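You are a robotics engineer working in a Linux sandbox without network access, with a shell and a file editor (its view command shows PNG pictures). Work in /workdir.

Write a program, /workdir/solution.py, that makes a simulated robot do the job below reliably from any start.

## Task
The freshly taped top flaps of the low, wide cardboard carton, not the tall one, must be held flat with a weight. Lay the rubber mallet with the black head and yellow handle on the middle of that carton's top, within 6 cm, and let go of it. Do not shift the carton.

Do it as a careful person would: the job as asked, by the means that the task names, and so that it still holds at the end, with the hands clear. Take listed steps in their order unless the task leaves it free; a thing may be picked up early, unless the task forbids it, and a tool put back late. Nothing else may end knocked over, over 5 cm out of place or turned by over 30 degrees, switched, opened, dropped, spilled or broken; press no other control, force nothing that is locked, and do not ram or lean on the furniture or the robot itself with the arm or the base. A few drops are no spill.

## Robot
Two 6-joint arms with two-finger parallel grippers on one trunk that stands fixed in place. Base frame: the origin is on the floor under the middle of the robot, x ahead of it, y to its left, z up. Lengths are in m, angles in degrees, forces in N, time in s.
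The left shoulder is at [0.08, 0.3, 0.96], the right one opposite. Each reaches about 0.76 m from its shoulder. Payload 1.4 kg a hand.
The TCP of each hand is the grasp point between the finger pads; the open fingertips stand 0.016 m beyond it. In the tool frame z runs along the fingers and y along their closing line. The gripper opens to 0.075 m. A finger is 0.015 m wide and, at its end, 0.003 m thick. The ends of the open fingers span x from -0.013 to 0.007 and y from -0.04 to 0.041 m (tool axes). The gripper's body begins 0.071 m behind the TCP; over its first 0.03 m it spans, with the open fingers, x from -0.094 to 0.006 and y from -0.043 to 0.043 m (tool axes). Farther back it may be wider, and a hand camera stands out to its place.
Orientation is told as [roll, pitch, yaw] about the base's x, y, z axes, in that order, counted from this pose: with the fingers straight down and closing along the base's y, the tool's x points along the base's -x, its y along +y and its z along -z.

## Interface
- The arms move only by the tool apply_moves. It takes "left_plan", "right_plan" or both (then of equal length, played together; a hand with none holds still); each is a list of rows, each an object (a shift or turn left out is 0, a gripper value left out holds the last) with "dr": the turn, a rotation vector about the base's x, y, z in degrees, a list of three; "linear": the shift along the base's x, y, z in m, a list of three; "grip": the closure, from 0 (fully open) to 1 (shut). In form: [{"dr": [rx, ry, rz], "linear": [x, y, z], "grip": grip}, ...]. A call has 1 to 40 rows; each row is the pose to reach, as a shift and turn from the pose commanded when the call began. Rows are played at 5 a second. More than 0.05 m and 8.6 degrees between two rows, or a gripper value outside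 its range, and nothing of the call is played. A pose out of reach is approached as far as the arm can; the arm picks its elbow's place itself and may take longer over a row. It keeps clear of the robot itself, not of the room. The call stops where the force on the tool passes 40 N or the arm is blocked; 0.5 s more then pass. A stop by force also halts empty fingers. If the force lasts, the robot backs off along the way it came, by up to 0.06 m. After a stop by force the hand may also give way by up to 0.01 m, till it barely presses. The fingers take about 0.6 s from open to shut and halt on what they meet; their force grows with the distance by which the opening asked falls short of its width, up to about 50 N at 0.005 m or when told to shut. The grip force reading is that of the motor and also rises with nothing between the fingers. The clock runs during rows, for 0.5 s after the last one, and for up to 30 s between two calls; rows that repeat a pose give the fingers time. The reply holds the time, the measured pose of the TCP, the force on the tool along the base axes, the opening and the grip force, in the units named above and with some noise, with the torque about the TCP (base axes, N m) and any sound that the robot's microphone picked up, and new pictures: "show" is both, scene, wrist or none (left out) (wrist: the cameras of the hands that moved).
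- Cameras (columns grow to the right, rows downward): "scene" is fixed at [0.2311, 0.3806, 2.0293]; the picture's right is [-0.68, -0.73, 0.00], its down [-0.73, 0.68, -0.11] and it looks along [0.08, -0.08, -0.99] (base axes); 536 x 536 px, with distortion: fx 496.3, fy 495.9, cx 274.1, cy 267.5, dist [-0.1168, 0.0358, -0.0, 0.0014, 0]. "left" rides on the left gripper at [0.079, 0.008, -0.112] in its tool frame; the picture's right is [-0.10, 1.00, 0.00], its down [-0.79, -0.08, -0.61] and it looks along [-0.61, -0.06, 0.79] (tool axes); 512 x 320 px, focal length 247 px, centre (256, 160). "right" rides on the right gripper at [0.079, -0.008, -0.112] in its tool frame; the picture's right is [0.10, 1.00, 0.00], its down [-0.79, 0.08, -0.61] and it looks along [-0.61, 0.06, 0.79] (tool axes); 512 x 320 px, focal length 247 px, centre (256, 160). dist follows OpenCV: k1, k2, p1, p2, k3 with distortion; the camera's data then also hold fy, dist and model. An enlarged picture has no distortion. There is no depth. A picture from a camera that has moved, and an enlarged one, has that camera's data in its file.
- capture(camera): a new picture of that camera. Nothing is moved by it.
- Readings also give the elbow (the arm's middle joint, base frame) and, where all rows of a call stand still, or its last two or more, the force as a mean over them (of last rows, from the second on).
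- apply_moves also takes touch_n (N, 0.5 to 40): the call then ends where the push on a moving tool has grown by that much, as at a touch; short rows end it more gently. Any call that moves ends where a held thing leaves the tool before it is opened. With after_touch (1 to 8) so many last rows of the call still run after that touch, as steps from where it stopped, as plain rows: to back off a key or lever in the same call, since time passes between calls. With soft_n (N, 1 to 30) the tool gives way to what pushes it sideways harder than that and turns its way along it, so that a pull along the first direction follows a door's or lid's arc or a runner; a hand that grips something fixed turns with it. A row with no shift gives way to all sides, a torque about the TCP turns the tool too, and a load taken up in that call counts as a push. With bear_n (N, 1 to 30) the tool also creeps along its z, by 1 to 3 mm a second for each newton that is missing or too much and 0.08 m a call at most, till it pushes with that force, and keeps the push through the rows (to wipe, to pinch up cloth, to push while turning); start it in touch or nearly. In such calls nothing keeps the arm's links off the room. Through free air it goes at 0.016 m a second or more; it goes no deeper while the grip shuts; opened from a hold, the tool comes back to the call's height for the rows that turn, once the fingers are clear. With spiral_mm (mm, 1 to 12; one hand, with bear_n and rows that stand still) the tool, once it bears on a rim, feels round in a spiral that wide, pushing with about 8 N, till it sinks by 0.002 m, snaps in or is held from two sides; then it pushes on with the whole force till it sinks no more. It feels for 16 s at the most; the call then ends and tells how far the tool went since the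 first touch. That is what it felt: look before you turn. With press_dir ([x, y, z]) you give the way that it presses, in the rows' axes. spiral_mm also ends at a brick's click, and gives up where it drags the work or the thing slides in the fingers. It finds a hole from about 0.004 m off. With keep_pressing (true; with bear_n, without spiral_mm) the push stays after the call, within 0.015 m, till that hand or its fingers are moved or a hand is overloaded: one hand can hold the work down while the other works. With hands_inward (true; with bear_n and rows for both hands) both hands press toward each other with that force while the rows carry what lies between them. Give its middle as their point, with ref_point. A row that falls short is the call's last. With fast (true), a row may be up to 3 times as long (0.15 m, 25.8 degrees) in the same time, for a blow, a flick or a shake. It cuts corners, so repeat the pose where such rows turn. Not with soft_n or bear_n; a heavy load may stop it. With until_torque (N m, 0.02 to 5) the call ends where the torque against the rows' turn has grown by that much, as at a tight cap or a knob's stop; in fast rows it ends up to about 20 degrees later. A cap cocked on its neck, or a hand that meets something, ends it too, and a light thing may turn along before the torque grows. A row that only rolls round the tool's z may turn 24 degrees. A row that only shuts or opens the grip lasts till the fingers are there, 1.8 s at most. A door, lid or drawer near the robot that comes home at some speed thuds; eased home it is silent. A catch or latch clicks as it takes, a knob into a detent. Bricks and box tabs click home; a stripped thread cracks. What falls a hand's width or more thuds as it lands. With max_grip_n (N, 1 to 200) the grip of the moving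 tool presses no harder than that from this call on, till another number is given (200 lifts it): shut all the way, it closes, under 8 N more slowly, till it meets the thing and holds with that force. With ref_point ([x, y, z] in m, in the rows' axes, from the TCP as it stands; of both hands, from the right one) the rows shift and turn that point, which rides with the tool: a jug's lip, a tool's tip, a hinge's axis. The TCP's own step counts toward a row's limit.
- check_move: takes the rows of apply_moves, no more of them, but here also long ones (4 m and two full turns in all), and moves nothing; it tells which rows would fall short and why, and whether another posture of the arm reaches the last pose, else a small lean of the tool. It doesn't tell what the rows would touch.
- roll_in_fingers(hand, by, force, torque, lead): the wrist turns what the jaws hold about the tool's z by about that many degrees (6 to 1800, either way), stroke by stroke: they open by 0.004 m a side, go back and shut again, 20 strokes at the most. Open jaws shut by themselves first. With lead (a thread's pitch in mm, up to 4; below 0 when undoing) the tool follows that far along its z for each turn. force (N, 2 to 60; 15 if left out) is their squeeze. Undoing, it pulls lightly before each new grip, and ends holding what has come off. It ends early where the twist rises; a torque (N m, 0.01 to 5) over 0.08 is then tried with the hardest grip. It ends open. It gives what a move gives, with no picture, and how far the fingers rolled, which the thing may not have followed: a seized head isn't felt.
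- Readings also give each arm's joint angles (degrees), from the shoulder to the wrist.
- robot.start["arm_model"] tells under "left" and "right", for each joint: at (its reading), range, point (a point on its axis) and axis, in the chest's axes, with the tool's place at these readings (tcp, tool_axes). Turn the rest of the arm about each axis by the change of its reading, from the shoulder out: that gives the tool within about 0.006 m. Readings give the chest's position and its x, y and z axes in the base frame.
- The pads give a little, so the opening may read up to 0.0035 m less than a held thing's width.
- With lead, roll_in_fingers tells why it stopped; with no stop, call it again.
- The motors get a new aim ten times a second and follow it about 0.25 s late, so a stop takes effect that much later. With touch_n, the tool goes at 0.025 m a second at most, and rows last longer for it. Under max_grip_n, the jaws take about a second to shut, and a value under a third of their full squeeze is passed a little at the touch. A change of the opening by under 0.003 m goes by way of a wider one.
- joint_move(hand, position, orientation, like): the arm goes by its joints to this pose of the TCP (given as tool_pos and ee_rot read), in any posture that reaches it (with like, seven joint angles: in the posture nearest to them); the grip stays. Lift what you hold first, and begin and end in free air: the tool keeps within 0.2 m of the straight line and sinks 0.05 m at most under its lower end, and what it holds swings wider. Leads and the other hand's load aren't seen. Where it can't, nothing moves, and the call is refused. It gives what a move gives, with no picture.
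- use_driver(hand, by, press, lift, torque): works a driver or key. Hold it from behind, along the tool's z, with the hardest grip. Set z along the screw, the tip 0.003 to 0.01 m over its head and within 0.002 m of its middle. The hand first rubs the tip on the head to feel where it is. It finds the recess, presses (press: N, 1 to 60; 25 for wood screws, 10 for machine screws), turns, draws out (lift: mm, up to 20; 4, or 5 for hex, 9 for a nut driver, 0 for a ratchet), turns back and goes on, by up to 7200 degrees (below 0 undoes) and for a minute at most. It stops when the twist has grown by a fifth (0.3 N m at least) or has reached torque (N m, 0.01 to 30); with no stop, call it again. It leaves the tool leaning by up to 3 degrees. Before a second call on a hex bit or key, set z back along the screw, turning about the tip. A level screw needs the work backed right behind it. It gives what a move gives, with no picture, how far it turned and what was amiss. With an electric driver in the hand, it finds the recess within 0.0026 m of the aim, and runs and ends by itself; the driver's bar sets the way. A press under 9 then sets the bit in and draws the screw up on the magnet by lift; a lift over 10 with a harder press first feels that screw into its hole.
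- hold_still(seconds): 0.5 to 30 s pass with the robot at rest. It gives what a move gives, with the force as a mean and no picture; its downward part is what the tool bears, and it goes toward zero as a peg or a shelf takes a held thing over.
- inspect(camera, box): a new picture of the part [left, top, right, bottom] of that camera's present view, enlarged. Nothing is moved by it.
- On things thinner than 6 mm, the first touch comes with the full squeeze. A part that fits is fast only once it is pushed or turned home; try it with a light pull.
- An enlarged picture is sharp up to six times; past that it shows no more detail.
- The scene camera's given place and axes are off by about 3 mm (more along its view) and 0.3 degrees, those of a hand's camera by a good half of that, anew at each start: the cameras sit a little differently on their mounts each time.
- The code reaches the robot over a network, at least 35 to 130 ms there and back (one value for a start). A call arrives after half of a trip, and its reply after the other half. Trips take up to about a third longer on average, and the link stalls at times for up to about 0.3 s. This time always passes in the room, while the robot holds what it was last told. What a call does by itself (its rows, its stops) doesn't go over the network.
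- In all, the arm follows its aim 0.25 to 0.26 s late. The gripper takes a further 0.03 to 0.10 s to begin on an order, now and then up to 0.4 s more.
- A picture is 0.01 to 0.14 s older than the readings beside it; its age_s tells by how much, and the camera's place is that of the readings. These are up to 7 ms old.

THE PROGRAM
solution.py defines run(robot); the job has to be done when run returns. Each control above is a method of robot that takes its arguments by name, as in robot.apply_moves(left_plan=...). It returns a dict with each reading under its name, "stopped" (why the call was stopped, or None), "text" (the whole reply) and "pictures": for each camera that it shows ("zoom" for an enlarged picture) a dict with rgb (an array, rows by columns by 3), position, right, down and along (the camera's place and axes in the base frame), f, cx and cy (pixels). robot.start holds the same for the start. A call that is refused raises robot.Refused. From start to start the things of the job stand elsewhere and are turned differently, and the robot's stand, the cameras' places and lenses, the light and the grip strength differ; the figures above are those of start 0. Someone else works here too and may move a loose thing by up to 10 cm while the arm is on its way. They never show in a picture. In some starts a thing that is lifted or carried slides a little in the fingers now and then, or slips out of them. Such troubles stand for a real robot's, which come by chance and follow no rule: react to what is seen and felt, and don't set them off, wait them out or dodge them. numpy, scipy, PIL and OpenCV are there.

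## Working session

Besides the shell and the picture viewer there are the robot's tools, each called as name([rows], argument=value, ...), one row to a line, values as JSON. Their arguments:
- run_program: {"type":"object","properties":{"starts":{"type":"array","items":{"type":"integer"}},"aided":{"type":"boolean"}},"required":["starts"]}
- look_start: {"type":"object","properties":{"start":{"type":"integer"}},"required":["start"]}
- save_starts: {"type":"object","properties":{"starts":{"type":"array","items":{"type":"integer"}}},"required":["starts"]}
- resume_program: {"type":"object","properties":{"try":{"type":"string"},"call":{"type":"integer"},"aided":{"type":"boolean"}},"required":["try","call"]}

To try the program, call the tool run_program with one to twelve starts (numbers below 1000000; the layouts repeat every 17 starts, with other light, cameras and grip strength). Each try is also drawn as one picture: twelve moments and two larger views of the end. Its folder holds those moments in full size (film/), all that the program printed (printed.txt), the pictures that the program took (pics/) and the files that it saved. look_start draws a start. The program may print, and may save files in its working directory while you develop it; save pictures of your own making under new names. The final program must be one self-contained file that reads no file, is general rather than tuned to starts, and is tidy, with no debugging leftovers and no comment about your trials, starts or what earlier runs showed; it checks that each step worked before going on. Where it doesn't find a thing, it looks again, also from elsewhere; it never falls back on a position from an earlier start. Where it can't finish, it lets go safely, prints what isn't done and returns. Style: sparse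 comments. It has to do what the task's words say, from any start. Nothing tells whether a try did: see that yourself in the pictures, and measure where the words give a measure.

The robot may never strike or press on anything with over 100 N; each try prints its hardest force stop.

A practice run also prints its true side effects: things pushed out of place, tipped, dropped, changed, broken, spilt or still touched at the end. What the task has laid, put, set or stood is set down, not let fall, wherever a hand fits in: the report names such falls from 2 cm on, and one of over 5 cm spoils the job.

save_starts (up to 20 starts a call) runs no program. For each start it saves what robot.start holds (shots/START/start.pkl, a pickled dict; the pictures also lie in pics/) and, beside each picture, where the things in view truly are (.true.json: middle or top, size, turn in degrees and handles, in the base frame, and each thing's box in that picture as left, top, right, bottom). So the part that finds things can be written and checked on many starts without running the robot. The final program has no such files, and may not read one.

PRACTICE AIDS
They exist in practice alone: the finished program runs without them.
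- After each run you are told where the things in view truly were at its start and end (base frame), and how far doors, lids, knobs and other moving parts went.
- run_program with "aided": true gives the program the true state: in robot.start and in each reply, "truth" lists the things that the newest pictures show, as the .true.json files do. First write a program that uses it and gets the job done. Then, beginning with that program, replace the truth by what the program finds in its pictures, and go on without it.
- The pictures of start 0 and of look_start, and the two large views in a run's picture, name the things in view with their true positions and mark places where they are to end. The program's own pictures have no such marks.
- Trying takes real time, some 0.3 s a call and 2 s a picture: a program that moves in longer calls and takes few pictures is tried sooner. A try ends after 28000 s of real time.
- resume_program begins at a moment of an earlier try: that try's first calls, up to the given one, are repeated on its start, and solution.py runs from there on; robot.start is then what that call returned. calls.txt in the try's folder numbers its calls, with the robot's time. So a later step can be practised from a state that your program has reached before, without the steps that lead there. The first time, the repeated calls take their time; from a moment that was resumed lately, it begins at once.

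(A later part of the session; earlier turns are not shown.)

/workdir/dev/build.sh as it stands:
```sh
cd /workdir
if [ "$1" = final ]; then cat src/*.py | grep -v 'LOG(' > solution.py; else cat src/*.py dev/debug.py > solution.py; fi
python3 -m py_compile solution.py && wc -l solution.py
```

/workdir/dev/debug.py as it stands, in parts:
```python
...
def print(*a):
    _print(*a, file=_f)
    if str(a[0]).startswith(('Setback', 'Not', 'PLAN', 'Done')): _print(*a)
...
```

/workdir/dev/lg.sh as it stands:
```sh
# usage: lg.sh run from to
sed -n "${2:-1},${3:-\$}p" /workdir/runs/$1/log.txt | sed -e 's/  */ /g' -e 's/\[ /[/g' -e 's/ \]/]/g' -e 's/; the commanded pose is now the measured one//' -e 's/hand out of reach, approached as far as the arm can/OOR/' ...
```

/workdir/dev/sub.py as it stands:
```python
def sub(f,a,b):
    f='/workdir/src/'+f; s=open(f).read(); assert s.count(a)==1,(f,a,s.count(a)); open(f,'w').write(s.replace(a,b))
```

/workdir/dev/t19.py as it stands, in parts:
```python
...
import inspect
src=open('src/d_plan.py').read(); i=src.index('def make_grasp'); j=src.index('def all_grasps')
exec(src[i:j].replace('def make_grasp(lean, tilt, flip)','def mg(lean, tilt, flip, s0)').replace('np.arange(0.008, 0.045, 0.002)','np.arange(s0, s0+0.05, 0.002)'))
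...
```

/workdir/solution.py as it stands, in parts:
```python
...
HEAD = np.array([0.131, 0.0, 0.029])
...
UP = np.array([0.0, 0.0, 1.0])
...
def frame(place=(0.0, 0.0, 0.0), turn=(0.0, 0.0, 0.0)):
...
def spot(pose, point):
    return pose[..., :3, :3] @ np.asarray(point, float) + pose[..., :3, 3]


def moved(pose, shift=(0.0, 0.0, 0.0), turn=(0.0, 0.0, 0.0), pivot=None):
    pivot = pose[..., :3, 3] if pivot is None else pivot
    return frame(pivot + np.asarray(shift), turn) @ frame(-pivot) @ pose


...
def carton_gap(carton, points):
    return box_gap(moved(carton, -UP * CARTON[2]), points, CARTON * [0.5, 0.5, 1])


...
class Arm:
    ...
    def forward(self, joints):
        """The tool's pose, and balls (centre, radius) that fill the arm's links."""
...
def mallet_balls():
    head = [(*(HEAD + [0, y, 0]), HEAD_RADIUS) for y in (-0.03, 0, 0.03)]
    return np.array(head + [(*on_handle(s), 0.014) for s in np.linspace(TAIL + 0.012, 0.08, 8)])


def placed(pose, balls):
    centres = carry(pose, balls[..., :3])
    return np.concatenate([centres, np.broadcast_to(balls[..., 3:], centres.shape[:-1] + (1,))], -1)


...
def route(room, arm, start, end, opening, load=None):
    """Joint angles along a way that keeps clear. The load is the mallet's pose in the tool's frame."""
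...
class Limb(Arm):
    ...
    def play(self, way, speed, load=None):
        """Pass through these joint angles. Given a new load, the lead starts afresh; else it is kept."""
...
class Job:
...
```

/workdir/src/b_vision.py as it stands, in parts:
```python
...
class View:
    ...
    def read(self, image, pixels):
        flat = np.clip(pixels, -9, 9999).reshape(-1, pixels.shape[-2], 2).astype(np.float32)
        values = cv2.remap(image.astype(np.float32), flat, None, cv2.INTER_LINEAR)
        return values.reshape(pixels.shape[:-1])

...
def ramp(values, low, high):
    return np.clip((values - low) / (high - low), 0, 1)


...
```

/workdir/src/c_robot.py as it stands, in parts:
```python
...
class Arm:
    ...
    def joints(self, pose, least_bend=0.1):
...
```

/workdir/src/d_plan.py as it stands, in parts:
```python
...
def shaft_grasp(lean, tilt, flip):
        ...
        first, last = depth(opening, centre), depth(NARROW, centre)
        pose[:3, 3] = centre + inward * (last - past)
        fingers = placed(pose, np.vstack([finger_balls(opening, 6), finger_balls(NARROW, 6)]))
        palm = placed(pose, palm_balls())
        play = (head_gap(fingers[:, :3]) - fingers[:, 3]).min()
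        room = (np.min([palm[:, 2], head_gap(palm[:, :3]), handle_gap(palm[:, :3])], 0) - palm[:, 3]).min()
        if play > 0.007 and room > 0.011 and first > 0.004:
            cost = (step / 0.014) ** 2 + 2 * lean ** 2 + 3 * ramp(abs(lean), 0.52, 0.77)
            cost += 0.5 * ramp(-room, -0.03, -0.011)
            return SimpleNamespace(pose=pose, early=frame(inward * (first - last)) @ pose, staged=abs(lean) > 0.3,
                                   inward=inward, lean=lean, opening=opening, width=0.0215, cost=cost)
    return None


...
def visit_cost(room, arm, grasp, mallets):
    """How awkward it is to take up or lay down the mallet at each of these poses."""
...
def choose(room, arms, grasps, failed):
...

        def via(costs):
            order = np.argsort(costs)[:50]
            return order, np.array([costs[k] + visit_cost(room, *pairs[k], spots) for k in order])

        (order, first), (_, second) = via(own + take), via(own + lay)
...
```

```bash
cd /workdir && python3 - <<'E'
exec(open('dev/sub.py').read())
sub('d_plan.py','''            cost += 0.5 * ramp(-room, -0.03, -0.011)
''','''            cost += 0.5 * ramp(-room, -0.03, -0.011) + 6 * ramp(step * abs(np.sin(lean)), 0.018, 0.026)
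''')
sub('d_plan.py','''        def via(costs):
            order = np.argsort(costs)[:50]
            return order, np.array([costs[k] + visit_cost(room, *pairs[k], spots) for k in order])
''','''        def visit(arm, grasp):
            stretch = ramp(-arm.joints(spots @ grasp.pose)[:, 2], -0.9, -0.4)
            return visit_cost(room, arm, grasp, spots) + 2 * stretch

        def via(costs):
            order = np.argsort(costs)[:50]
            return order, np.array([costs[k] + visit(*pairs[k]) for k in order])
''')
E
python3 - <<'E'
import glob,re
for d in sorted(glob.glob('/workdir/runs/0*')):
    try: L=open(d+'/log.txt').read().split('\n')
    except: continue
    if int(d[14:17])<14: continue
    K=[l for l in L if l.startswith(('ROOM','PLAN','Setback','Done','Not'))]
    for i,l in enumerate(K[:-1]):
        if l.startswith('ROOM'):
            z=float(re.search(r'mallet \[(.*?)\]',l).group(1).split()[2])
            if z>0.9 and not K[i+1].startswith(('Done','ROOM')): print(d[14:],K[i-1][:70],'|',l[5:],'|',K[i+1][:60])
E
cat dev/t18.py | head -40
```

```text
018_start42 PLAN right lean 54 tilt 0 cam-head s 0.087 cost 4.7 roll 0 [0.591 0.15 | carton [0.609 0.17  0.922] 149 mallet [0.564 0.142 0.923] -59 flat | PLAN right lean 54 tilt 0 cam-head s 0.087 cost 4.7 roll 0 [
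018_start42 PLAN right lean 54 tilt 0 cam-head s 0.087 cost 4.7 roll 0 [0.585 0.16 | carton [0.61  0.17  0.922] 149 mallet [0.556 0.157 0.923] -63 flat | PLAN right lean 54 tilt 0 cam-head s 0.087 cost 4.7 roll 0 [
018_start42 PLAN right lean 54 tilt 0 cam-head s 0.087 cost 4.7 roll 0 [0.591 0.15 | carton [0.61  0.17  0.922] 149 mallet [0.561 0.144 0.923] -59 flat | PLAN right lean 54 tilt 0 cam-head s 0.087 cost 4.7 roll 0 [
018_start42 PLAN right lean 54 tilt 0 cam-head s 0.087 cost 4.7 roll 0 [0.591 0.15 | carton [0.61  0.17  0.922] 149 mallet [0.561 0.145 0.923] -59 flat | PLAN right lean 54 tilt 0 cam-head s 0.087 cost 4.7 roll 0 [
018_start42 PLAN right lean 54 tilt 0 cam-head s 0.087 cost 4.7 roll 0 [0.592 0.15 | carton [0.61  0.17  0.922] 149 mallet [0.563 0.145 0.922] -59 flat | PLAN right lean 54 tilt 0 cam-head s 0.087 cost 4.7 roll 0 [
018_start42 PLAN right lean 54 tilt 0 cam-head s 0.087 cost 4.7 roll 0 [0.592 0.15 | carton [0.61  0.17  0.922] 149 mallet [0.564 0.143 0.923] -59 flat | PLAN right lean 54 tilt 0 cam-head s 0.087 cost 4.7 roll 0 [
037_start49 ROOM carton [0.811 0.08  0.924] 140 mallet [0.747 0.075 0.924] 74 flat | carton [0.811 0.08  0.924] 140 mallet [0.747 0.075 0.925] 74 flat | Not done: the mallet is not known to lie on the middle of th
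exec(open('dev/lib.py').read())
from multiprocessing import Pool
G=all_grasps()[0]
def samples(room,n=400,seed=0):
    r=np.random.default_rng(seed); a=r.uniform(0,2*np.pi,n); d=r.uniform(.05,.10,n)
    M=moved(room.mallet,np.stack([d*np.cos(a),d*np.sin(a),0*a],1),r.normal(0,.06,n)[:,None]*UP)
    b=placed(M,mallet_balls())
    gap=(np.minimum(carton_gap(room.carton,b[...,:3]),room.clutter_gap(b[...,:3])+.012)-b[...,3]).min(1)
    edge=edge_margin(room.table.pose,[TABLE/2]*2,M,[[HEAD[0],.03,0],[HEAD[0],-.03,0],[-.1,0,0]])
    return M[(gap>.004)&(edge>.01)]
def one(s):
    room,arms=pickle.load(open(f'/tmp/room{s}.pkl','rb')); M=samples(room)
    pairs=[(a,g) for a in arms for g in G]
    take=np.array([visit_cost(room,a,g,M)+g.cost for a,g in pairs])
    lay=np.array([carton_spots(room,*p)[1].min() for p in pairs])
    bad=np.isinf(take.min(0)); direct=np.isfinite((take+lay[:,None]).min(0))
    b=placed(M,mallet_balls()); cg=(carton_gap(room.carton,b[...,:3])-b[...,3]).min(1)
    reach=np.min([np.linalg.norm((spot(M,[BALANCE,0,0])-a.base)[:,:2],axis=1) for a in arms],0)
    pickle.dump(M[bad],open(f'/tmp/bad{s}.pkl','wb'))
    return s,len(M),'no take %d'%bad.sum(),'direct %d'%direct.sum(),'carton gaps of bad',np.percentile(cg[bad],[0,50,100]) if bad.any() else '', 'reach',np.percentile(reach[bad],[0,50,100]) if bad.any() else ''
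if __name__=='__main__':
  with Pool(2) as p:
    for r in p.imap(one,range(17)): print(*r)
```

```bash
cd /workdir && cat dev/t16.py | head -30; time python3 dev/t16.py new
```

```text
exec(open('dev/lib.py').read())
from multiprocessing import Pool
import os
G=all_grasps()[0]
def one(s):
    room,arms=pickle.load(open(f'/tmp/room{s}.pkl','rb')); m=room.mallet
    f=f'/tmp/plan{s}.pkl'
    if not os.path.exists(f) or 'new' in sys.argv:
        p=choose(room,arms,G,[]); pickle.dump((arms.index(p.arm),p.grasp,p.goal),open(f,'wb'))
    k,g,goal=pickle.load(open(f,'rb')); a=arms[k]
    t0=time.process_time()
    w=route(room,a,hover(room,a,m@g.pose),hover(room,a,goal@g.pose),.02,np.linalg.inv(g.pose))
    if w is None: return s,'NO WAY'
    tool=a.forward(w)[0]; mal=tool@np.linalg.inv(g.pose); com=spot(mal,on_handle(BALANCE))
    side=mal[:,:3,1]; land=com+.07*side*(side*tool[:,:3,2]).sum(-1,keepdims=True)
    h=com[:,2]-room.floor-.029; e=-room.void(land); b=placed(mal,mallet_balls())
    at=[int(e[np.argmax(h>x)]*100) if h.max()>x else -99 for x in(.02,.04,.055,.08,.12,.17)]
    return s,a.side,gname(g)[:26],'edge at h 2,4,5.5,8,12,17:',at,'carton gap %.3f floor %.3f top %.2f tilt %d len %.2f'%((carton_gap(room.carton,b[...,:3])-b[...,3]).min(),(b[...,2]-b[...,3]).min()-room.floor,h.max(),np.degrees(np.arccos(mal[:,2,2].min())),np.linalg.norm(np.diff(com,axis=0),axis=1).sum()),'%.1fs'%(time.process_time()-t0)
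with Pool(2) as p:
    for r in p.imap(one,range(17)): print(*r)
0 left lean 0 tilt 28 cam-tail s  edge at h 2,4,5.5,8,12,17: [6, 12, 15, 16, 16, 19] carton gap 0.032 floor 0.031 top 0.22 tilt 8 len 0.54 6.0s
1 left lean 34 tilt 0 cam-head s  edge at h 2,4,5.5,8,12,17: [7, 9, 11, 12, 14, 18] carton gap 0.038 floor 0.031 top 0.21 tilt 25 len 0.43 5.0s
2 left lean -24 tilt 0 cam-head s edge at h 2,4,5.5,8,12,17: [12, 14, 15, 17, 18, 20] carton gap 0.044 floor 0.031 top 0.21 tilt 8 len 0.44 6.0s
3 left lean -54 tilt -18 cam-head edge at h 2,4,5.5,8,12,17: [14, 13, 11, 12, 12, 16] carton gap 0.031 floor 0.030 top 0.21 tilt 15 len 0.53 4.1s
4 left lean -34 tilt -9 cam-head  edge at h 2,4,5.5,8,12,17: [6, 13, 15, 15, 16, 18] carton gap 0.041 floor 0.031 top 0.21 tilt 11 len 0.59 4.5s
5 left lean 34 tilt 0 cam-head s  edge at h 2,4,5.5,8,12,17: [0, 6, 7, 8, 11, 15] carton gap 0.043 floor 0.028 top 0.23 tilt 35 len 0.48 5.6s
6 right lean 34 tilt -28 cam-head  edge at h 2,4,5.5,8,12,17: [3, 8, 8, 9, 10, 13] carton gap 0.050 floor 0.028 top 0.21 tilt 19 len 0.47 5.5s
7 right lean 34 tilt 28 cam-head s edge at h 2,4,5.5,8,12,17: [13, 11, 12, 12, 14, 17] carton gap 0.017 floor 0.031 top 0.21 tilt 16 len 0.42 5.0s
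8 left lean 24 tilt 28 cam-tail s edge at h 2,4,5.5,8,12,17: [8, 11, 12, 12, 13, 15] carton gap 0.038 floor 0.031 top 0.23 tilt 14 len 0.38 5.4s
9 left lean 12 tilt -28 cam-head  edge at h 2,4,5.5,8,12,17: [3, 9, 10, 11, 12, 14] carton gap 0.038 floor 0.025 top 0.22 tilt 29 len 0.51 5.5s
10 left lean -12 tilt -9 cam-head  edge at h 2,4,5.5,8,12,17: [12, 13, 14, 14, 14, 17] carton gap 0.042 floor 0.031 top 0.21 tilt 13 len 0.45 4.9s
11 left lean -54 tilt -18 cam-head edge at h 2,4,5.5,8,12,17: [2, 16, 18, 20, 20, 22] carton gap 0.046 floor 0.030 top 0.21 tilt 14 len 0.58 4.1s
12 right lean 34 tilt 18 cam-head s edge at h 2,4,5.5,8,12,17: [9, 12, 13, 14, 15, 18] carton gap 0.035 floor 0.031 top 0.21 tilt 15 len 0.40 5.1s
13 left lean 0 tilt -40 cam-head s edge at h 2,4,5.5,8,12,17: [10, 10, 10, 10, 11, 13] carton gap 0.033 floor 0.031 top 0.21 tilt 25 len 0.49 5.5s
14 right lean -24 tilt 28 cam-tail  edge at h 2,4,5.5,8,12,17: [4, 11, 13, 14, 14, 15] carton gap 0.042 floor 0.032 top 0.21 tilt 25 len 0.46 6.7s
15 right lean -12 tilt 28 cam-tail  edge at h 2,4,5.5,8,12,17: [17, -99, -99, -99, -99, -99] carton gap 0.040 floor 0.031 top 0.04 tilt 8 len 0.12 4.6s
16 right lean -54 tilt -18 cam-head edge at h 2,4,5.5,8,12,17: [2, 8, 11, 13, 15, 18] carton gap 0.043 floor 0.031 top 0.21 tilt 16 len 0.52 4.7s
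real	1m39.674s
user	3m4.180s
sys	0m1.222s
```

```bash
cd /workdir && cat > dev/exp_legs.py <<'E'

_travel = Job.travel
def travel(self, arm, end, load=None):
    if load is None: return _travel(self, arm, end, load)
    way = route(self.room, arm, arm.angles, end, arm.gap, load)
    for leg in np.array_split(way[1:], 13):
        arm.play(leg, 0.1)
        want, got = arm.forward(leg[-1])[0] @ load, arm.pose @ load
        T = {t["name"]: t for t in arm.link.state["truth"]}
        m = [t for n, t in T.items() if "mallet" in n]
        true = got
        if m and "carton" in T:
            true = moved(got, np.array(m[0]["centre"]) - spot(got, [0, 0, HEAD[2]]))
            c = frame([*T["carton"]["centre"][:2], 0.927], UP * np.radians(T["carton"]["yaw"]))
            gap = lambda c, p: (lambda b: (carton_gap(c, b[:, :3]) - b[:, 3]).min())(placed(p, mallet_balls()))
            print("LEG want %.3f read %.3f true %.3f" % (gap(self.room.carton, want), gap(self.room.carton, got), gap(c, true)), "z %.3f" % got[2, 3], "tilt want %d true %s" % (np.degrees(np.arccos(want[2, 2])), m[0]["tilt"]), "gap", arm.gap)
Job.travel = travel
E
cat src/*.py dev/debug.py dev/exp_legs.py > solution.py
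```

```text
(no output)
```

run_program(starts=[49,3,7,15], aided=true)

```text
start 49: the program ran to its end; ended at 306 s after 159 calls; force stops 0; side effects: none; picture: runs/038_start49/film.png
truly, at the start (base frame, m): rubber mallet middle [0.489, -0.066, 0.819], turned -7.0 degrees; carton middle [0.804, 0.081, 0.859], turned -40.0 degrees; tape measure middle [0.79, -0.27, 0.823], turned -135.0 degrees
truly, at the end (base frame, m): rubber mallet middle [0.768, 0.085, 0.956], turned 81.0 degrees; carton middle [0.804, 0.081, 0.859], turned -40.0 degrees
PLAN right lean -12 tilt 28 cam-tail s 0.073 cost 18.8 roll 0 [ 0.539 -0.124  0.787] 108
PLAN left lean -54 tilt -18 cam-head s 0.075 cost 12.2 roll 10 [0.787 0.086 0.928] 92
Setback: the fingers do not hold the mallet
PLAN right lean -12 tilt 9 cam-head s 0.087 cost 16.8 roll 0 [ 0.539 -0.124  0.787] 108
PLAN left lean -44 tilt -18 cam-head s 0.075 cost 12.7 roll 20 [0.786 0.086 0.933] 89
Done: the mallet lies 3.6 cm from the middle of the low carton's top.

start 3: the program ran to its end; ended at 103 s after 47 calls; force stops 0; side effects: none; picture: runs/038_start3/film.png
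truly, at the start (base frame, m): rubber mallet middle [0.559, -0.123, 0.819], turned 124.0 degrees; carton middle [0.803, 0.066, 0.859], turned -128.0 degrees; tape measure middle [0.741, -0.246, 0.823], turned -135.0 degrees
truly, at the end (base frame, m): rubber mallet middle [0.769, 0.067, 0.956], turned 84.0 degrees; carton middle [0.803, 0.066, 0.859], turned -128.0 degrees
PLAN left lean -54 tilt -18 cam-head s 0.075 cost 13.5 roll 10 [0.772 0.065 0.926] 80
Done: the mallet lies 3.4 cm from the middle of the low carton's top.

start 7: the program ran to its end; ended at 99 s after 45 calls; force stops 0; side effects: none; picture: runs/038_start7/film.png
truly, at the start (base frame, m): rubber mallet middle [0.523, -0.141, 0.819], turned -45.0 degrees; carton middle [0.631, 0.062, 0.859], turned -43.0 degrees; tape measure middle [0.742, -0.318, 0.823], turned -135.0 degrees
truly, at the end (base frame, m): rubber mallet middle [0.611, 0.05, 0.956], turned -39.0 degrees; carton middle [0.631, 0.062, 0.859], turned -43.0 degrees
PLAN right lean 34 tilt 28 cam-head s 0.081 cost 8.0 roll 10 [0.609 0.065 0.931] -40
Done: the mallet lies 2.3 cm from the middle of the low carton's top.

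start 15: the program ran to its end; ended at 185 s after 92 calls; force stops 0; side effects: none; picture: runs/038_start15/film.png
truly, at the start (base frame, m): rubber mallet middle [0.489, -0.066, 0.819], turned -7.0 degrees; carton middle [0.804, 0.081, 0.859], turned -40.0 degrees; tape measure middle [0.79, -0.27, 0.823], turned -135.0 degrees
truly, at the end (base frame, m): rubber mallet middle [0.767, 0.085, 0.956], turned 88.0 degrees; carton middle [0.804, 0.081, 0.859], turned -40.0 degrees
PLAN right lean -12 tilt 28 cam-tail s 0.073 cost 17.3 roll 0 [ 0.529 -0.124  0.787] 108
PLAN left lean -54 tilt -9 cam-head s 0.081 cost 10.8 roll 9 [0.779 0.083 0.928] 88
Done: the mallet lies 3.6 cm from the middle of the low carton's top.
```

```bash
cd /workdir && for s in 49 3 7 15; do echo == $s; grep "LEG\|PLAN\|Setback" runs/038_start$s/log.txt | awk '/LEG/{if($7<0.075)print;next}{print}'; done; n=$(grep -n "Setback" runs/038_start49/log.txt | head -1 | cut -d: -f1); sh dev/lg.sh 038_start49 $((n-14)) $((n+12)) 200
```

```text
== 49
PLAN right lean -12 tilt 28 cam-tail s 0.073 cost 18.8 roll 0 [ 0.539 -0.124  0.787] 108
LEG want 0.045 read 0.046 true 0.047 z 0.821 tilt want 2 true 5 gap 0.0232
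LEG want 0.044 read 0.044 true 0.045 z 0.835 tilt want 4 true 6 gap 0.0232
LEG want 0.044 read 0.045 true 0.046 z 0.836 tilt want 6 true 9 gap 0.0232
LEG want 0.044 read 0.044 true 0.045 z 0.839 tilt want 7 true 10 gap 0.0232
LEG want 0.044 read 0.044 true 0.043 z 0.841 tilt want 7 true 10 gap 0.0232
LEG want 0.044 read 0.045 true 0.044 z 0.840 tilt want 7 true 10 gap 0.0232
LEG want 0.045 read 0.045 true 0.043 z 0.841 tilt want 7 true 10 gap 0.0232
LEG want 0.044 read 0.044 true 0.042 z 0.841 tilt want 7 true 10 gap 0.0232
LEG want 0.044 read 0.044 true 0.041 z 0.837 tilt want 6 true 9 gap 0.0232
LEG want 0.045 read 0.046 true 0.041 z 0.836 tilt want 5 true 9 gap 0.0232
LEG want 0.047 read 0.049 true 0.044 z 0.833 tilt want 4 true 7 gap 0.0232
LEG want 0.051 read 0.053 true 0.048 z 0.827 tilt want 2 true 6 gap 0.0232
LEG want 0.057 read 0.057 true 0.051 z 0.822 tilt want 0 true 5 gap 0.0228
PLAN left lean -54 tilt -18 cam-head s 0.075 cost 12.2 roll 10 [0.787 0.086 0.928] 92
Setback: the fingers do not hold the mallet
PLAN right lean -12 tilt 9 cam-head s 0.087 cost 16.8 roll 0 [ 0.539 -0.124  0.787] 108
LEG want 0.076 read 0.078 true 0.071 z 0.821 tilt want 2 true 4 gap 0.0231
LEG want 0.069 read 0.069 true 0.062 z 0.824 tilt want 3 true 5 gap 0.0231
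LEG want 0.065 read 0.065 true 0.057 z 0.825 tilt want 3 true 4 gap 0.0231
LEG want 0.062 read 0.063 true 0.055 z 0.822 tilt want 3 true 5 gap 0.0231
LEG want 0.060 read 0.059 true 0.051 z 0.823 tilt want 2 true 5 gap 0.0231
LEG want 0.059 read 0.066 true 0.059 z 0.821 tilt want 2 true 5 gap 0.0231
LEG want 0.059 read 0.055 true 0.047 z 0.826 tilt want 2 true 5 gap 0.0231
LEG want 0.060 read 0.068 true 0.061 z 0.816 tilt want 2 true 6 gap 0.0231
LEG want 0.059 read 0.052 true 0.044 z 0.830 tilt want 2 true 6 gap 0.0231
LEG want 0.057 read 0.064 true 0.056 z 0.825 tilt want 1 true 6 gap 0.0231
LEG want 0.057 read 0.053 true 0.045 z 0.823 tilt want 0 true 3 gap 0.0231
PLAN left lean -44 tilt -18 cam-head s 0.075 cost 12.7 roll 20 [0.786 0.086 0.933] 89
LEG want 0.051 read 0.055 true 0.054 z 0.832 tilt want 2 true 2 gap 0.0207
LEG want 0.050 read 0.048 true 0.046 z 0.808 tilt want 3 true 6 gap 0.0207
LEG want 0.047 read 0.048 true 0.047 z 0.823 tilt want 3 true 4 gap 0.0207
LEG want 0.045 read 0.044 true 0.043 z 0.825 tilt want 3 true 7 gap 0.0207
LEG want 0.044 read 0.044 true 0.043 z 0.874 tilt want 2 true 1 gap 0.0207
LEG want 0.044 read 0.044 true 0.043 z 0.880 tilt want 2 true 4 gap 0.0207
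LEG want 0.050 read 0.056 true 0.054 z 0.947 tilt want 7 true 11 gap 0.0207
LEG want 0.062 read 0.050 true 0.048 z 0.958 tilt want 13 true 9 gap 0.0207
LEG want 0.064 read 0.074 true 0.070 z 1.014 tilt want 16 true 19 gap 0.0207
LEG want 0.064 read 0.045 true 0.043 z 0.975 tilt want 18 true 12 gap 0.0207
LEG want 0.064 read 0.073 true 0.071 z 1.012 tilt want 19 true 21 gap 0.0207
LEG want 0.063 read 0.059 true 0.059 z 0.992 tilt want 21 true 18 gap 0.0207
LEG want 0.064 read 0.069 true 0.069 z 1.006 tilt want 24 true 24 gap 0.0207
== 3
PLAN left lean -54 tilt -18 cam-head s 0.075 cost 13.5 roll 10 [0.772 0.065 0.926] 80
LEG want 0.043 read 0.046 true 0.041 z 0.898 tilt want 3 true 8 gap 0.0205
LEG want 0.060 read 0.062 true 0.055 z 0.985 tilt want 8 true 9 gap 0.0205
LEG want 0.064 read 0.055 true 0.048 z 0.978 tilt want 8 true 6 gap 0.0205
LEG want 0.065 read 0.062 true 0.057 z 0.986 tilt want 7 true 6 gap 0.0205
LEG want 0.064 read 0.069 true 0.064 z 0.992 tilt want 6 true 5 gap 0.0205
LEG want 0.064 read 0.062 true 0.055 z 0.983 tilt want 6 true 4 gap 0.0205
LEG want 0.065 read 0.071 true 0.065 z 0.994 tilt want 6 true 5 gap 0.0205
LEG want 0.064 read 0.062 true 0.056 z 0.984 tilt want 6 true 4 gap 0.0205
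LEG want 0.064 read 0.057 true 0.052 z 0.980 tilt want 6 true 4 gap 0.0205
LEG want 0.064 read 0.057 true 0.051 z 0.980 tilt want 8 true 5 gap 0.0205
LEG want 0.064 read 0.072 true 0.067 z 0.999 tilt want 9 true 8 gap 0.0205
LEG want 0.064 read 0.059 true 0.053 z 0.986 tilt want 12 true 9 gap 0.0205
LEG want 0.063 read 0.066 true 0.060 z 0.993 tilt want 15 true 12 gap 0.0205
== 7
PLAN right lean 34 tilt 28 cam-head s 0.081 cost 8.0 roll 10 [0.609 0.065 0.931] -40
LEG want 0.049 read 0.047 true 0.049 z 0.836 tilt want 5 true 8 gap 0.022
LEG want 0.043 read 0.042 true 0.044 z 0.853 tilt want 7 true 11 gap 0.022
LEG want 0.043 read 0.044 true 0.045 z 0.906 tilt want 6 true 8 gap 0.022
LEG want 0.068 read 0.064 true 0.045 z 0.981 tilt want 12 true 8 gap 0.022
LEG want 0.065 read 0.054 true 0.034 z 0.998 tilt want 17 true 10 gap 0.0213
LEG want 0.065 read 0.069 true 0.048 z 1.012 tilt want 17 true 10 gap 0.0213
LEG want 0.064 read 0.061 true 0.040 z 1.002 tilt want 15 true 7 gap 0.0213
LEG want 0.064 read 0.065 true 0.044 z 1.003 tilt want 13 true 6 gap 0.0213
LEG want 0.064 read 0.064 true 0.043 z 0.999 tilt want 12 true 4 gap 0.0213
LEG want 0.064 read 0.066 true 0.046 z 1.000 tilt want 12 true 3 gap 0.0213
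LEG want 0.064 read 0.063 true 0.041 z 0.996 tilt want 12 true 3 gap 0.0213
LEG want 0.068 read 0.073 true 0.050 z 1.007 tilt want 14 true 6 gap 0.0213
LEG want 0.056 read 0.053 true 0.030 z 0.992 tilt want 15 true 7 gap 0.0213
== 15
PLAN right lean -12 tilt 28 cam-tail s 0.073 cost 17.3 roll 0 [ 0.529 -0.124  0.787] 108
LEG want 0.046 read 0.045 true 0.052 z 0.826 tilt want 3 true 5 gap 0.0234
LEG want 0.044 read 0.045 true 0.051 z 0.835 tilt want 5 true 7 gap 0.0234
LEG want 0.044 read 0.044 true 0.049 z 0.837 tilt want 7 true 9 gap 0.0234
LEG want 0.044 read 0.044 true 0.048 z 0.843 tilt want 8 true 10 gap 0.0234
LEG want 0.044 read 0.045 true 0.049 z 0.842 tilt want 9 true 11 gap 0.0234
LEG want 0.045 read 0.043 true 0.046 z 0.844 tilt want 8 true 11 gap 0.0234
LEG want 0.046 read 0.046 true 0.049 z 0.843 tilt want 8 true 11 gap 0.0234
LEG want 0.045 read 0.046 true 0.047 z 0.841 tilt want 8 true 11 gap 0.0234
LEG want 0.044 read 0.043 true 0.044 z 0.840 tilt want 7 true 10 gap 0.0234
LEG want 0.045 read 0.044 true 0.045 z 0.838 tilt want 6 true 9 gap 0.0234
LEG want 0.047 read 0.047 true 0.046 z 0.832 tilt want 4 true 7 gap 0.0234
LEG want 0.050 read 0.055 true 0.055 z 0.828 tilt want 2 true 6 gap 0.0234
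LEG want 0.056 read 0.057 true 0.056 z 0.821 tilt want 0 true 3 gap 0.0234
PLAN left lean -54 tilt -9 cam-head s 0.081 cost 10.8 roll 9 [0.779 0.083 0.928] 88
LEG want 0.047 read 0.049 true 0.054 z 0.837 tilt want 4 true 2 gap 0.0203
LEG want 0.046 read 0.045 true 0.049 z 0.813 tilt want 5 true 7 gap 0.0203
LEG want 0.045 read 0.046 true 0.051 z 0.839 tilt want 6 true 4 gap 0.0203
LEG want 0.044 read 0.044 true 0.048 z 0.845 tilt want 5 true 7 gap 0.0203
LEG want 0.044 read 0.043 true 0.049 z 0.890 tilt want 3 true 1 gap 0.0203
LEG want 0.046 read 0.046 true 0.051 z 0.909 tilt want 1 true 3 gap 0.0203
LEG want 0.058 read 0.066 true 0.064 z 0.972 tilt want 6 true 10 gap 0.0203
LEG want 0.064 read 0.054 true 0.049 z 0.970 tilt want 8 true 8 gap 0.0203
LEG want 0.065 read 0.079 true 0.073 z 1.012 tilt want 10 true 15 gap 0.0203
LEG want 0.064 read 0.040 true 0.033 z 0.961 tilt want 10 true 9 gap 0.0203
LEG want 0.064 read 0.073 true 0.067 z 1.006 tilt want 11 true 17 gap 0.0203
LEG want 0.064 read 0.058 true 0.053 z 0.984 tilt want 12 true 12 gap 0.0203
LEG want 0.062 read 0.070 true 0.065 z 1.006 tilt want 14 true 19 gap 0.0203
 51 t113 l n2 [-3 4 -5] [1 1 0] -> [505 -57 829] [54 -8 -85] F [-4 5 2] gap 0.04 lag [1 2 -6] q [0.2 -0.7 -0.2 -0.2 0.2 -0.1] 
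 52 capture left
 SIGHT ag 0.73 y 0.99 d 0.94 shift [0. -0. 1.] turn [0.3 -0. 0.1]
 53 t115 l n6 [10 -1 -4] [-1 0 0] -> [513 -56 823] [54 -8 -85] F [-4 4 1] gap 0.04 lag [3 0 -5] q [0.3 -0.8 -0.4 -0.6 -0.4 0.4] 
 54 t117 l n6 [8 0 -6] [0 0 0] -> [520 -56 817] [54 -8 -85] F [-4 4 2] gap 0.04 lag [3 0 -5] q [0.3 -0.8 -0.6 -0.2 -0.7 0.5] 
 55 t118 l n2 [3 -1 -2] [0 0 0] -> [524 -58 817] [54 -9 -85] F [-3 4 2] gap 0.04 lag [2 1 -6] q [0.3 -0.8 -0.3 -0.3 -0.4 0.5] 
 56 capture left
 SIGHT ag 0.67 y 0.99 d 0.94 shift [-0. -0. -0.] turn [-0.5 0. 0.1]
 57 t120 l n2 [0 0 0] [0 0 0] -> [525 -59 818] [54 -9 -85] F [-1 0 1] gap 0.0309 lag [1 2 -7] q [0.3 -0.9 -0.4 0.1 -0.3 0.2] 
 58 t122 l n6 [5 5 -3] [1 -1 1] -> [530 -54 813] [55 -8 -84] F [-4 5 3] gap 0.0309 lag [1 2 -6] q [0.2 -0.8 -0.3 -0.2 0.3 0.3] 
 59 t123 l n2 [0 0 0] [0 0 0] -> [530 -54 813] [55 -8 -85] F [-2 2 1] gap 0.0203 lag [1 3 -5] q [0.2 -0.9 -0.3 -0.3 0.6 -0.1] 
 T rub [0.55, -0.126, 0.82] yaw 110.0 tilt 1 z [0.789, 0.852]
 60 t126 l n12 [12 -6 89] [-3 -5 1] -> [532 -53 854] [55 -8 -85] F [2 -1 -5] gap 0.0246 lag [11 -5 44] q [0.1 2.9 -1.4 -1.6 2.1 0.7] 
 T rub [0.567, -0.119, 0.853] yaw 115.0 tilt 54 z [0.786, 0.92]
Setback: the fingers do not hold the mallet
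 61 t127 l n2 [0 0 0] [0 0 0] -> [533 -54 858] [55 -8 -84] F [2 -2 -7] gap 0.0496 lag [10 -4 40] q [0.1 2.8 -0.6 -2.7 2. 1.2] 
 T rub [0.56, -0.122, 0.842] yaw 115.0 tilt 41 z [0.786, 0.898]
 62 t129 l n9 [-32 -2 -23] [3 5 -1] -> [505 -55 840] [51 -6 -85] F [4 -5 -6] gap 0.0496 lag [6 -5 35] q [-0.3 2.8 -0.3 -1.4 2.4 0.5] 
 T rub [0.52, -0.127, 0.829] yaw 107.0 tilt 14 z [0.787, 0.87]
 63 t132 l n7 [-10 -14 51] [-3 -4 1] -> [498 -72 911] [58 -10 -84] F [-3 4 -2] gap 0.0496 lag [2 -2 15] q [-0.1 0.9 -0.7 -0.4 0.9 0.3] 
 T rub [0.539, -0.145, 0.844] yaw 125.0 tilt 11 z [0.785, 0.902]
 64 t133 l n6 [-3 6 -42] [3 5 -1] -> [497 -70 892] [56 -9 -85] F [-4 6 1] gap 0.0496 lag [1 3 -7] q [0.3 -0.8 -0.2 0.5 -0.2 -0.1] 
 T rub [0.543, -0.152, 0.819] yaw 125.0 tilt 0 z [0.79, 0.848]
 65 t135 l n6 [-9 -7 44] [-1 -1 0] -> [489 -72 918] [55 -8 -84] F [0 0 -2] gap 0.0496 lag [0 -2 10] q [-0.2 0.7 -0.6 0.3 0.5 -0.4] 
 66 t142 l n23 [-159 421 102] [-62 9 62] -> [332 347 1032] [0 -41 10] F [2 0 1] gap 0.0496 lag [-2 0 -2] q [0.3 -0.2 -0.1 0.7 -0.4 -0.1] 
 67 capture scene
ROOM carton [0.811 0.08 0.924] 140 mallet [0.551 -0.155 0.787] 125 flat
```

```bash
cd /workdir && sh dev/build.sh final && awk 'length>120{print FILENAME": "FNR": "length}' solution.py; grep -n "LOG\|truth\|open(" solution.py; cp solution.py /tmp/final_v3.py; diff /tmp/final_v2.py solution.py
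```

```text
1275 solution.py
328a329,334
> def prop_gap(carton, poses):
>     """How far the handle is from resting on the carton."""
>     handle = carry(poses, on_handle(np.linspace(TAIL + 0.01, HEAD[0], 15)))
>     return np.abs(carton_gap(carton, handle).min(-1) - 0.013)
> 
> 
335,336c341
<     gap = carton_gap(carton, carry(poses, on_handle(np.linspace(TAIL + 0.01, HEAD[0], 15)))).min(1)
<     poses = poses[np.abs(gap - 0.013) < 0.008]
---
>     poses = poses[prop_gap(carton, poses) < 0.008]
355c360,361
<     fits = [fit for fit in fits if fit.yellow > 0.5 and fit.dark > 0.55 and fit.agree > 0.42]
---
>     fits = [fit for fit in fits if fit.yellow > 0.5 and fit.dark > 0.55 and fit.agree > 0.42
>             and (fit.pose[2, 0] > -0.2 or prop_gap(carton, fit.pose) < 0.018)]
635c641
<             cost += 0.5 * ramp(-room, -0.03, -0.011)
---
>             cost += 0.5 * ramp(-room, -0.03, -0.011) + 6 * ramp(step * abs(np.sin(lean)), 0.018, 0.026)
760a767,770
>         def visit(arm, grasp):
>             stretch = ramp(-arm.joints(spots @ grasp.pose)[:, 2], -0.9, -0.4)
>             return visit_cost(room, arm, grasp, spots) + 2 * stretch
> 
763c773
<             return order, np.array([costs[k] + visit_cost(room, *pairs[k], spots) for k in order])
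---
>             return order, np.array([costs[k] + visit(*pairs[k]) for k in order])
973a984,989
>     def relax(self):
>         """Stop pressing: closing fingers would wedge on the surface under them."""
>         if self.upward > 3.5:
>             self.wound = np.zeros(6)
>             self.play([self.angles], 0.05, 0.0)
> 
1146c1162
<         if abs(aside) > (grasp.opening - grasp.width) / 2 + 0.003 or short > 0.01:
---
>         if abs(aside) > (grasp.opening - grasp.width) / 2 + 0.003 or short > 0.015:
1147a1164
>         arm.relax()
```

run_program(starts=[216,217,218,219,220,221,222,223,224,225,226,227])

```text
start 216: the program ran to its end; ended at 142 s after 45 calls; force stops 0; side effects: none; picture: runs/039_start216/film.png
truly, at the start (base frame, m): rubber mallet middle [0.476, -0.144, 0.819], turned -45.0 degrees; carton middle [0.618, 0.107, 0.859], turned -38.0 degrees; tape measure middle [0.688, -0.264, 0.823], turned -135.0 degrees
truly, at the end (base frame, m): rubber mallet middle [0.575, 0.106, 0.956], turned -31.0 degrees; carton middle [0.618, 0.108, 0.859], turned -38.0 degrees
Setback: something has been moved
Done: the mallet lies 4.3 cm from the middle of the low carton's top.

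start 217: the program ran to its end; ended at 97 s after 33 calls; force stops 0; side effects: none; picture: runs/039_start217/film.png
truly, at the start (base frame, m): rubber mallet middle [0.547, -0.173, 0.819], turned 125.0 degrees; carton middle [0.683, 0.134, 0.859], turned -140.0 degrees; tape measure middle [0.718, -0.294, 0.823], turned -135.0 degrees
truly, at the end (base frame, m): rubber mallet middle [0.695, 0.13, 0.956], turned 165.0 degrees; carton middle [0.683, 0.134, 0.859], turned -140.0 degrees
Done: the mallet lies 1.4 cm from the middle of the low carton's top.

start 218: the program ran to its end; ended at 107 s after 36 calls; force stops 0; side effects: none; picture: runs/039_start218/film.png
truly, at the start (base frame, m): rubber mallet middle [0.379, 0.0, 0.819], turned 97.0 degrees; carton middle [0.684, -0.165, 0.859], turned 72.0 degrees; tape measure middle [0.416, -0.35, 0.823], turned 180.0 degrees
truly, at the end (base frame, m): rubber mallet middle [0.69, -0.189, 0.956], turned 111.0 degrees; carton middle [0.684, -0.165, 0.859], turned 72.0 degrees; tape measure middle [0.416, -0.35, 0.823], turned 180.0 degrees
Done: the mallet lies 2.5 cm from the middle of the low carton's top.

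start 219: the program ran to its end; ended at 173 s after 71 calls; force stops 0; side effects: none; picture: runs/039_start219/film.png
truly, at the start (base frame, m): rubber mallet middle [0.489, -0.066, 0.819], turned -7.0 degrees; carton middle [0.804, 0.081, 0.859], turned -40.0 degrees; tape measure middle [0.79, -0.27, 0.823], turned -135.0 degrees
truly, at the end (base frame, m): rubber mallet middle [0.766, 0.078, 0.956], turned 87.0 degrees; carton middle [0.804, 0.081, 0.859], turned -40.0 degrees
Done: the mallet lies 3.7 cm from the middle of the low carton's top.

start 220: the program ran to its end; ended at 93 s after 36 calls; force stops 0; side effects: none; picture: runs/039_start220/film.png
truly, at the start (base frame, m): rubber mallet middle [0.487, -0.132, 0.819], turned 140.0 degrees; carton middle [0.783, 0.019, 0.859], turned 127.0 degrees; tape measure middle [0.742, -0.317, 0.823], turned -135.0 degrees
truly, at the end (base frame, m): rubber mallet middle [0.756, 0.006, 0.956], turned 141.0 degrees; carton middle [0.783, 0.019, 0.859], turned 127.0 degrees
Done: the mallet lies 3.0 cm from the middle of the low carton's top.

start 221: the program ran to its end; ended at 92 s after 33 calls; force stops 0; side effects: none; picture: runs/039_start221/film.png
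truly, at the start (base frame, m): rubber mallet middle [0.433, 0.191, 0.819], turned -7.0 degrees; carton middle [0.404, 0.55, 0.859], turned -73.0 degrees; tape measure middle [0.655, 0.25, 0.823], turned -90.0 degrees
truly, at the end (base frame, m): rubber mallet middle [0.372, 0.541, 0.956], turned 31.0 degrees; carton middle [0.404, 0.55, 0.859], turned -73.0 degrees
Done: the mallet lies 3.3 cm from the middle of the low carton's top.

start 222: the program ran to its end; ended at 129 s after 40 calls; force stops 0; side effects: none; picture: runs/039_start222/film.png
truly, at the start (base frame, m): rubber mallet middle [0.435, 0.167, 0.819], turned -99.0 degrees; carton middle [0.731, 0.089, 0.859], turned -94.0 degrees; tape measure middle [0.5, -0.171, 0.823], turned 180.0 degrees
truly, at the end (base frame, m): rubber mallet middle [0.719, 0.113, 0.956], turned -96.0 degrees; carton middle [0.731, 0.089, 0.859], turned -94.0 degrees; tape measure middle [0.5, -0.171, 0.823], turned 180.0 degrees
Setback: the hand's camera does not show the mallet
Done: the mallet lies 2.9 cm from the middle of the low carton's top.

start 223: the program ran to its end; ended at 126 s after 45 calls; force stops 0; side effects: none; picture: runs/039_start223/film.png
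truly, at the start (base frame, m): rubber mallet middle [0.477, 0.304, 0.819], turned -166.0 degrees; carton middle [0.472, 0.582, 0.859], turned -179.0 degrees
truly, at the end (base frame, m): rubber mallet middle [0.504, 0.55, 0.956], turned 157.0 degrees; carton middle [0.472, 0.582, 0.859], turned -179.0 degrees
Setback: something has been moved
Done: the mallet lies 4.5 cm from the middle of the low carton's top.

start 224: the program ran to its end; ended at 99 s after 36 calls; force stops 0; side effects: none; picture: runs/039_start224/film.png
truly, at the start (base frame, m): rubber mallet middle [0.559, -0.123, 0.819], turned 124.0 degrees; carton middle [0.803, 0.066, 0.859], turned -128.0 degrees; tape measure middle [0.741, -0.246, 0.823], turned -135.0 degrees
truly, at the end (base frame, m): rubber mallet middle [0.771, 0.058, 0.956], turned 82.0 degrees; carton middle [0.803, 0.066, 0.859], turned -128.0 degrees
Done: the mallet lies 3.4 cm from the middle of the low carton's top.

start 225: the program ran to its end; ended at 90 s after 34 calls; force stops 0; side effects: none; picture: runs/039_start225/film.png
truly, at the start (base frame, m): rubber mallet middle [0.45, -0.069, 0.819], turned 125.0 degrees; carton middle [0.675, 0.191, 0.859], turned 52.0 degrees; tape measure middle [0.652, -0.228, 0.823], turned -135.0 degrees
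truly, at the end (base frame, m): rubber mallet middle [0.674, 0.16, 0.956], turned 104.0 degrees; carton middle [0.675, 0.191, 0.859], turned 52.0 degrees; tape measure middle [0.652, -0.228, 0.823], turned -135.0 degrees
Done: the mallet lies 3.0 cm from the middle of the low carton's top.

start 226: the program ran to its end; ended at 100 s after 37 calls; force stops 0; side effects: none; picture: runs/039_start226/film.png
truly, at the start (base frame, m): rubber mallet middle [0.408, -0.131, 0.819], turned 149.0 degrees; carton middle [0.648, 0.077, 0.859], turned -56.0 degrees; tape measure middle [0.652, -0.298, 0.823], turned -135.0 degrees
truly, at the end (base frame, m): rubber mallet middle [0.641, 0.092, 0.956], turned -108.0 degrees; carton middle [0.648, 0.077, 0.859], turned -56.0 degrees
Done: the mallet lies 1.8 cm from the middle of the low carton's top.

start 227: the program ran to its end; ended at 99 s after 35 calls; force stops 0; side effects: none; picture: runs/039_start227/film.png
truly, at the start (base frame, m): rubber mallet middle [0.747, -0.318, 0.819], turned -132.0 degrees; carton middle [0.592, -0.002, 0.859], turned -102.0 degrees
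truly, at the end (base frame, m): rubber mallet middle [0.587, 0.023, 0.956], turned -103.0 degrees; carton middle [0.592, -0.002, 0.859], turned -102.0 degrees
Done: the mallet lies 2.6 cm from the middle of the low carton's top.
```

run_program(starts=[228,229,230,231,232,233,234,235,236,237,241,249])

```text
start 228: the program ran to its end; ended at 94 s after 33 calls; force stops 0; side effects: none; picture: runs/040_start228/film.png
truly, at the start (base frame, m): rubber mallet middle [0.523, -0.141, 0.819], turned -45.0 degrees; carton middle [0.631, 0.062, 0.859], turned -43.0 degrees; tape measure middle [0.742, -0.318, 0.823], turned -135.0 degrees
truly, at the end (base frame, m): rubber mallet middle [0.613, 0.06, 0.956], turned -39.0 degrees; carton middle [0.631, 0.062, 0.859], turned -43.0 degrees
Done: the mallet lies 1.9 cm from the middle of the low carton's top.

start 229: the program ran to its end; ended at 128 s after 39 calls; force stops 0; side effects: none; picture: runs/040_start229/film.png
truly, at the start (base frame, m): rubber mallet middle [0.389, 0.016, 0.818], turned -42.0 degrees; carton middle [0.62, 0.176, 0.859], turned 149.0 degrees; tape measure middle [0.652, -0.158, 0.823], turned -135.0 degrees
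truly, at the end (base frame, m): rubber mallet middle [0.628, 0.212, 0.956], turned -94.0 degrees; carton middle [0.62, 0.176, 0.859], turned 149.0 degrees; tape measure middle [0.652, -0.158, 0.823], turned -135.0 degrees
Setback: something has been moved
Done: the mallet lies 3.9 cm from the middle of the low carton's top.

start 230: the program ran to its end; ended at 154 s after 60 calls; force stops 0; side effects: none; picture: runs/040_start230/film.png
truly, at the start (base frame, m): rubber mallet middle [0.457, -0.202, 0.819], turned 140.0 degrees; carton middle [0.665, 0.105, 0.859], turned 44.0 degrees; tape measure middle [0.65, -0.297, 0.823], turned -135.0 degrees
truly, at the end (base frame, m): rubber mallet middle [0.692, 0.09, 0.956], turned 164.0 degrees; carton middle [0.665, 0.105, 0.859], turned 44.0 degrees
Setback: stopped in row 14 (left hand): the held thing left the tool; the commanded pose is now the measured one
Done: the mallet lies 3.2 cm from the middle of the low carton's top.

start 231: the program ran to its end; ended at 92 s after 34 calls; force stops 0; side effects: none; picture: runs/040_start231/film.png
truly, at the start (base frame, m): rubber mallet middle [0.534, 0.245, 0.819], turned -174.0 degrees; carton middle [0.452, 0.508, 0.859], turned 176.0 degrees
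truly, at the end (base frame, m): rubber mallet middle [0.474, 0.481, 0.956], turned 148.0 degrees; carton middle [0.452, 0.508, 0.859], turned 176.0 degrees
Done: the mallet lies 3.5 cm from the middle of the low carton's top.

start 232: the program ran to its end; ended at 104 s after 39 calls; force stops 0; side effects: none; picture: runs/040_start232/film.png
truly, at the start (base frame, m): rubber mallet middle [0.525, -0.093, 0.819], turned 128.0 degrees; carton middle [0.803, 0.081, 0.859], turned -59.0 degrees; tape measure middle [0.813, -0.318, 0.823], turned -135.0 degrees
truly, at the end (base frame, m): rubber mallet middle [0.781, 0.076, 0.956], turned 103.0 degrees; carton middle [0.803, 0.081, 0.859], turned -59.0 degrees
Setback: stopped in row 15 (left hand): the arm was blocked; the commanded pose is now the measured one
Done: the mallet lies 2.3 cm from the middle of the low carton's top.

start 233: the program ran to its end; ended at 134 s after 42 calls; force stops 0; side effects: none; picture: runs/040_start233/film.png
truly, at the start (base frame, m): rubber mallet middle [0.476, -0.144, 0.819], turned -45.0 degrees; carton middle [0.618, 0.107, 0.859], turned -38.0 degrees; tape measure middle [0.688, -0.264, 0.823], turned -135.0 degrees
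truly, at the end (base frame, m): rubber mallet middle [0.57, 0.107, 0.956], turned -34.0 degrees; carton middle [0.618, 0.108, 0.859], turned -38.0 degrees
Setback: something has been moved
Done: the mallet lies 4.9 cm from the middle of the low carton's top.

start 234: the program ran to its end; ended at 95 s after 34 calls; force stops 0; side effects: none; picture: runs/040_start234/film.png
truly, at the start (base frame, m): rubber mallet middle [0.547, -0.173, 0.819], turned 125.0 degrees; carton middle [0.683, 0.134, 0.859], turned -140.0 degrees; tape measure middle [0.718, -0.294, 0.823], turned -135.0 degrees
truly, at the end (base frame, m): rubber mallet middle [0.684, 0.146, 0.956], turned 177.0 degrees; carton middle [0.683, 0.134, 0.859], turned -140.0 degrees; tape measure middle [0.718, -0.294, 0.823], turned -135.0 degrees
Done: the mallet lies 1.2 cm from the middle of the low carton's top.

start 235: the program ran to its end; ended at 157 s after 59 calls; force stops 0; side effects: none; picture: runs/040_start235/film.png
truly, at the start (base frame, m): rubber mallet middle [0.379, 0.0, 0.819], turned 97.0 degrees; carton middle [0.684, -0.165, 0.859], turned 72.0 degrees; tape measure middle [0.416, -0.35, 0.823], turned 180.0 degrees
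truly, at the end (base frame, m): rubber mallet middle [0.684, -0.192, 0.956], turned 89.0 degrees; carton middle [0.684, -0.165, 0.859], turned 72.0 degrees; tape measure middle [0.416, -0.35, 0.823], turned 180.0 degrees
Setback: the mallet was sliding out of the fingers
Done: the mallet lies 2.8 cm from the middle of the low carton's top.

start 236: the program ran to its end; ended at 172 s after 69 calls; force stops 0; side effects: none; picture: runs/040_start236/film.png
truly, at the start (base frame, m): rubber mallet middle [0.489, -0.066, 0.819], turned -7.0 degrees; carton middle [0.804, 0.081, 0.859], turned -40.0 degrees; tape measure middle [0.79, -0.27, 0.823], turned -135.0 degrees
truly, at the end (base frame, m): rubber mallet middle [0.763, 0.081, 0.956], turned 87.0 degrees; carton middle [0.804, 0.081, 0.859], turned -40.0 degrees
Done: the mallet lies 3.9 cm from the middle of the low carton's top.

start 237: the program ran to its end; ended at 113 s after 41 calls; force stops 0; side effects: none; picture: runs/040_start237/film.png
truly, at the start (base frame, m): rubber mallet middle [0.487, -0.132, 0.819], turned 140.0 degrees; carton middle [0.783, 0.019, 0.859], turned 127.0 degrees; tape measure middle [0.742, -0.317, 0.823], turned -135.0 degrees
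truly, at the end (base frame, m): rubber mallet middle [0.76, 0.002, 0.956], turned 141.0 degrees; carton middle [0.783, 0.019, 0.859], turned 127.0 degrees
Setback: something has been moved
Done: the mallet lies 2.8 cm from the middle of the low carton's top.

start 241: the program ran to its end; ended at 100 s after 38 calls; force stops 0; side effects: none; picture: runs/040_start241/film.png
truly, at the start (base frame, m): rubber mallet middle [0.559, -0.123, 0.819], turned 124.0 degrees; carton middle [0.803, 0.066, 0.859], turned -128.0 degrees; tape measure middle [0.741, -0.246, 0.823], turned -135.0 degrees
truly, at the end (base frame, m): rubber mallet middle [0.775, 0.066, 0.956], turned 85.0 degrees; carton middle [0.803, 0.066, 0.859], turned -128.0 degrees
Done: the mallet lies 2.9 cm from the middle of the low carton's top.

start 249: the program ran to its end; ended at 448 s after 225 calls; force stops 0; side effects: none; picture: runs/040_start249/film.png
truly, at the start (base frame, m): rubber mallet middle [0.525, -0.093, 0.819], turned 128.0 degrees; carton middle [0.803, 0.081, 0.859], turned -59.0 degrees; tape measure middle [0.813, -0.318, 0.823], turned -135.0 degrees
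truly, at the end (base frame, m): rubber mallet middle [0.779, 0.085, 0.94], turned 97.0 degrees; carton middle [0.803, 0.081, 0.859], turned -59.0 degrees
Setback: the mallet is not between the fingers
Setback: stopped in row 2 (right hand): the held thing left the tool; the commanded pose is now the measured one
Setback: stopped in row 1 (right hand): the held thing left the tool; the commanded pose is now the measured one
Setback: the mallet was sliding out of the fingers
Setback: stopped in row 2 (left hand): the held thing left the tool; the commanded pose is now the measured one
Done: the mallet lies 2.5 cm from the middle of the low carton's top.
```

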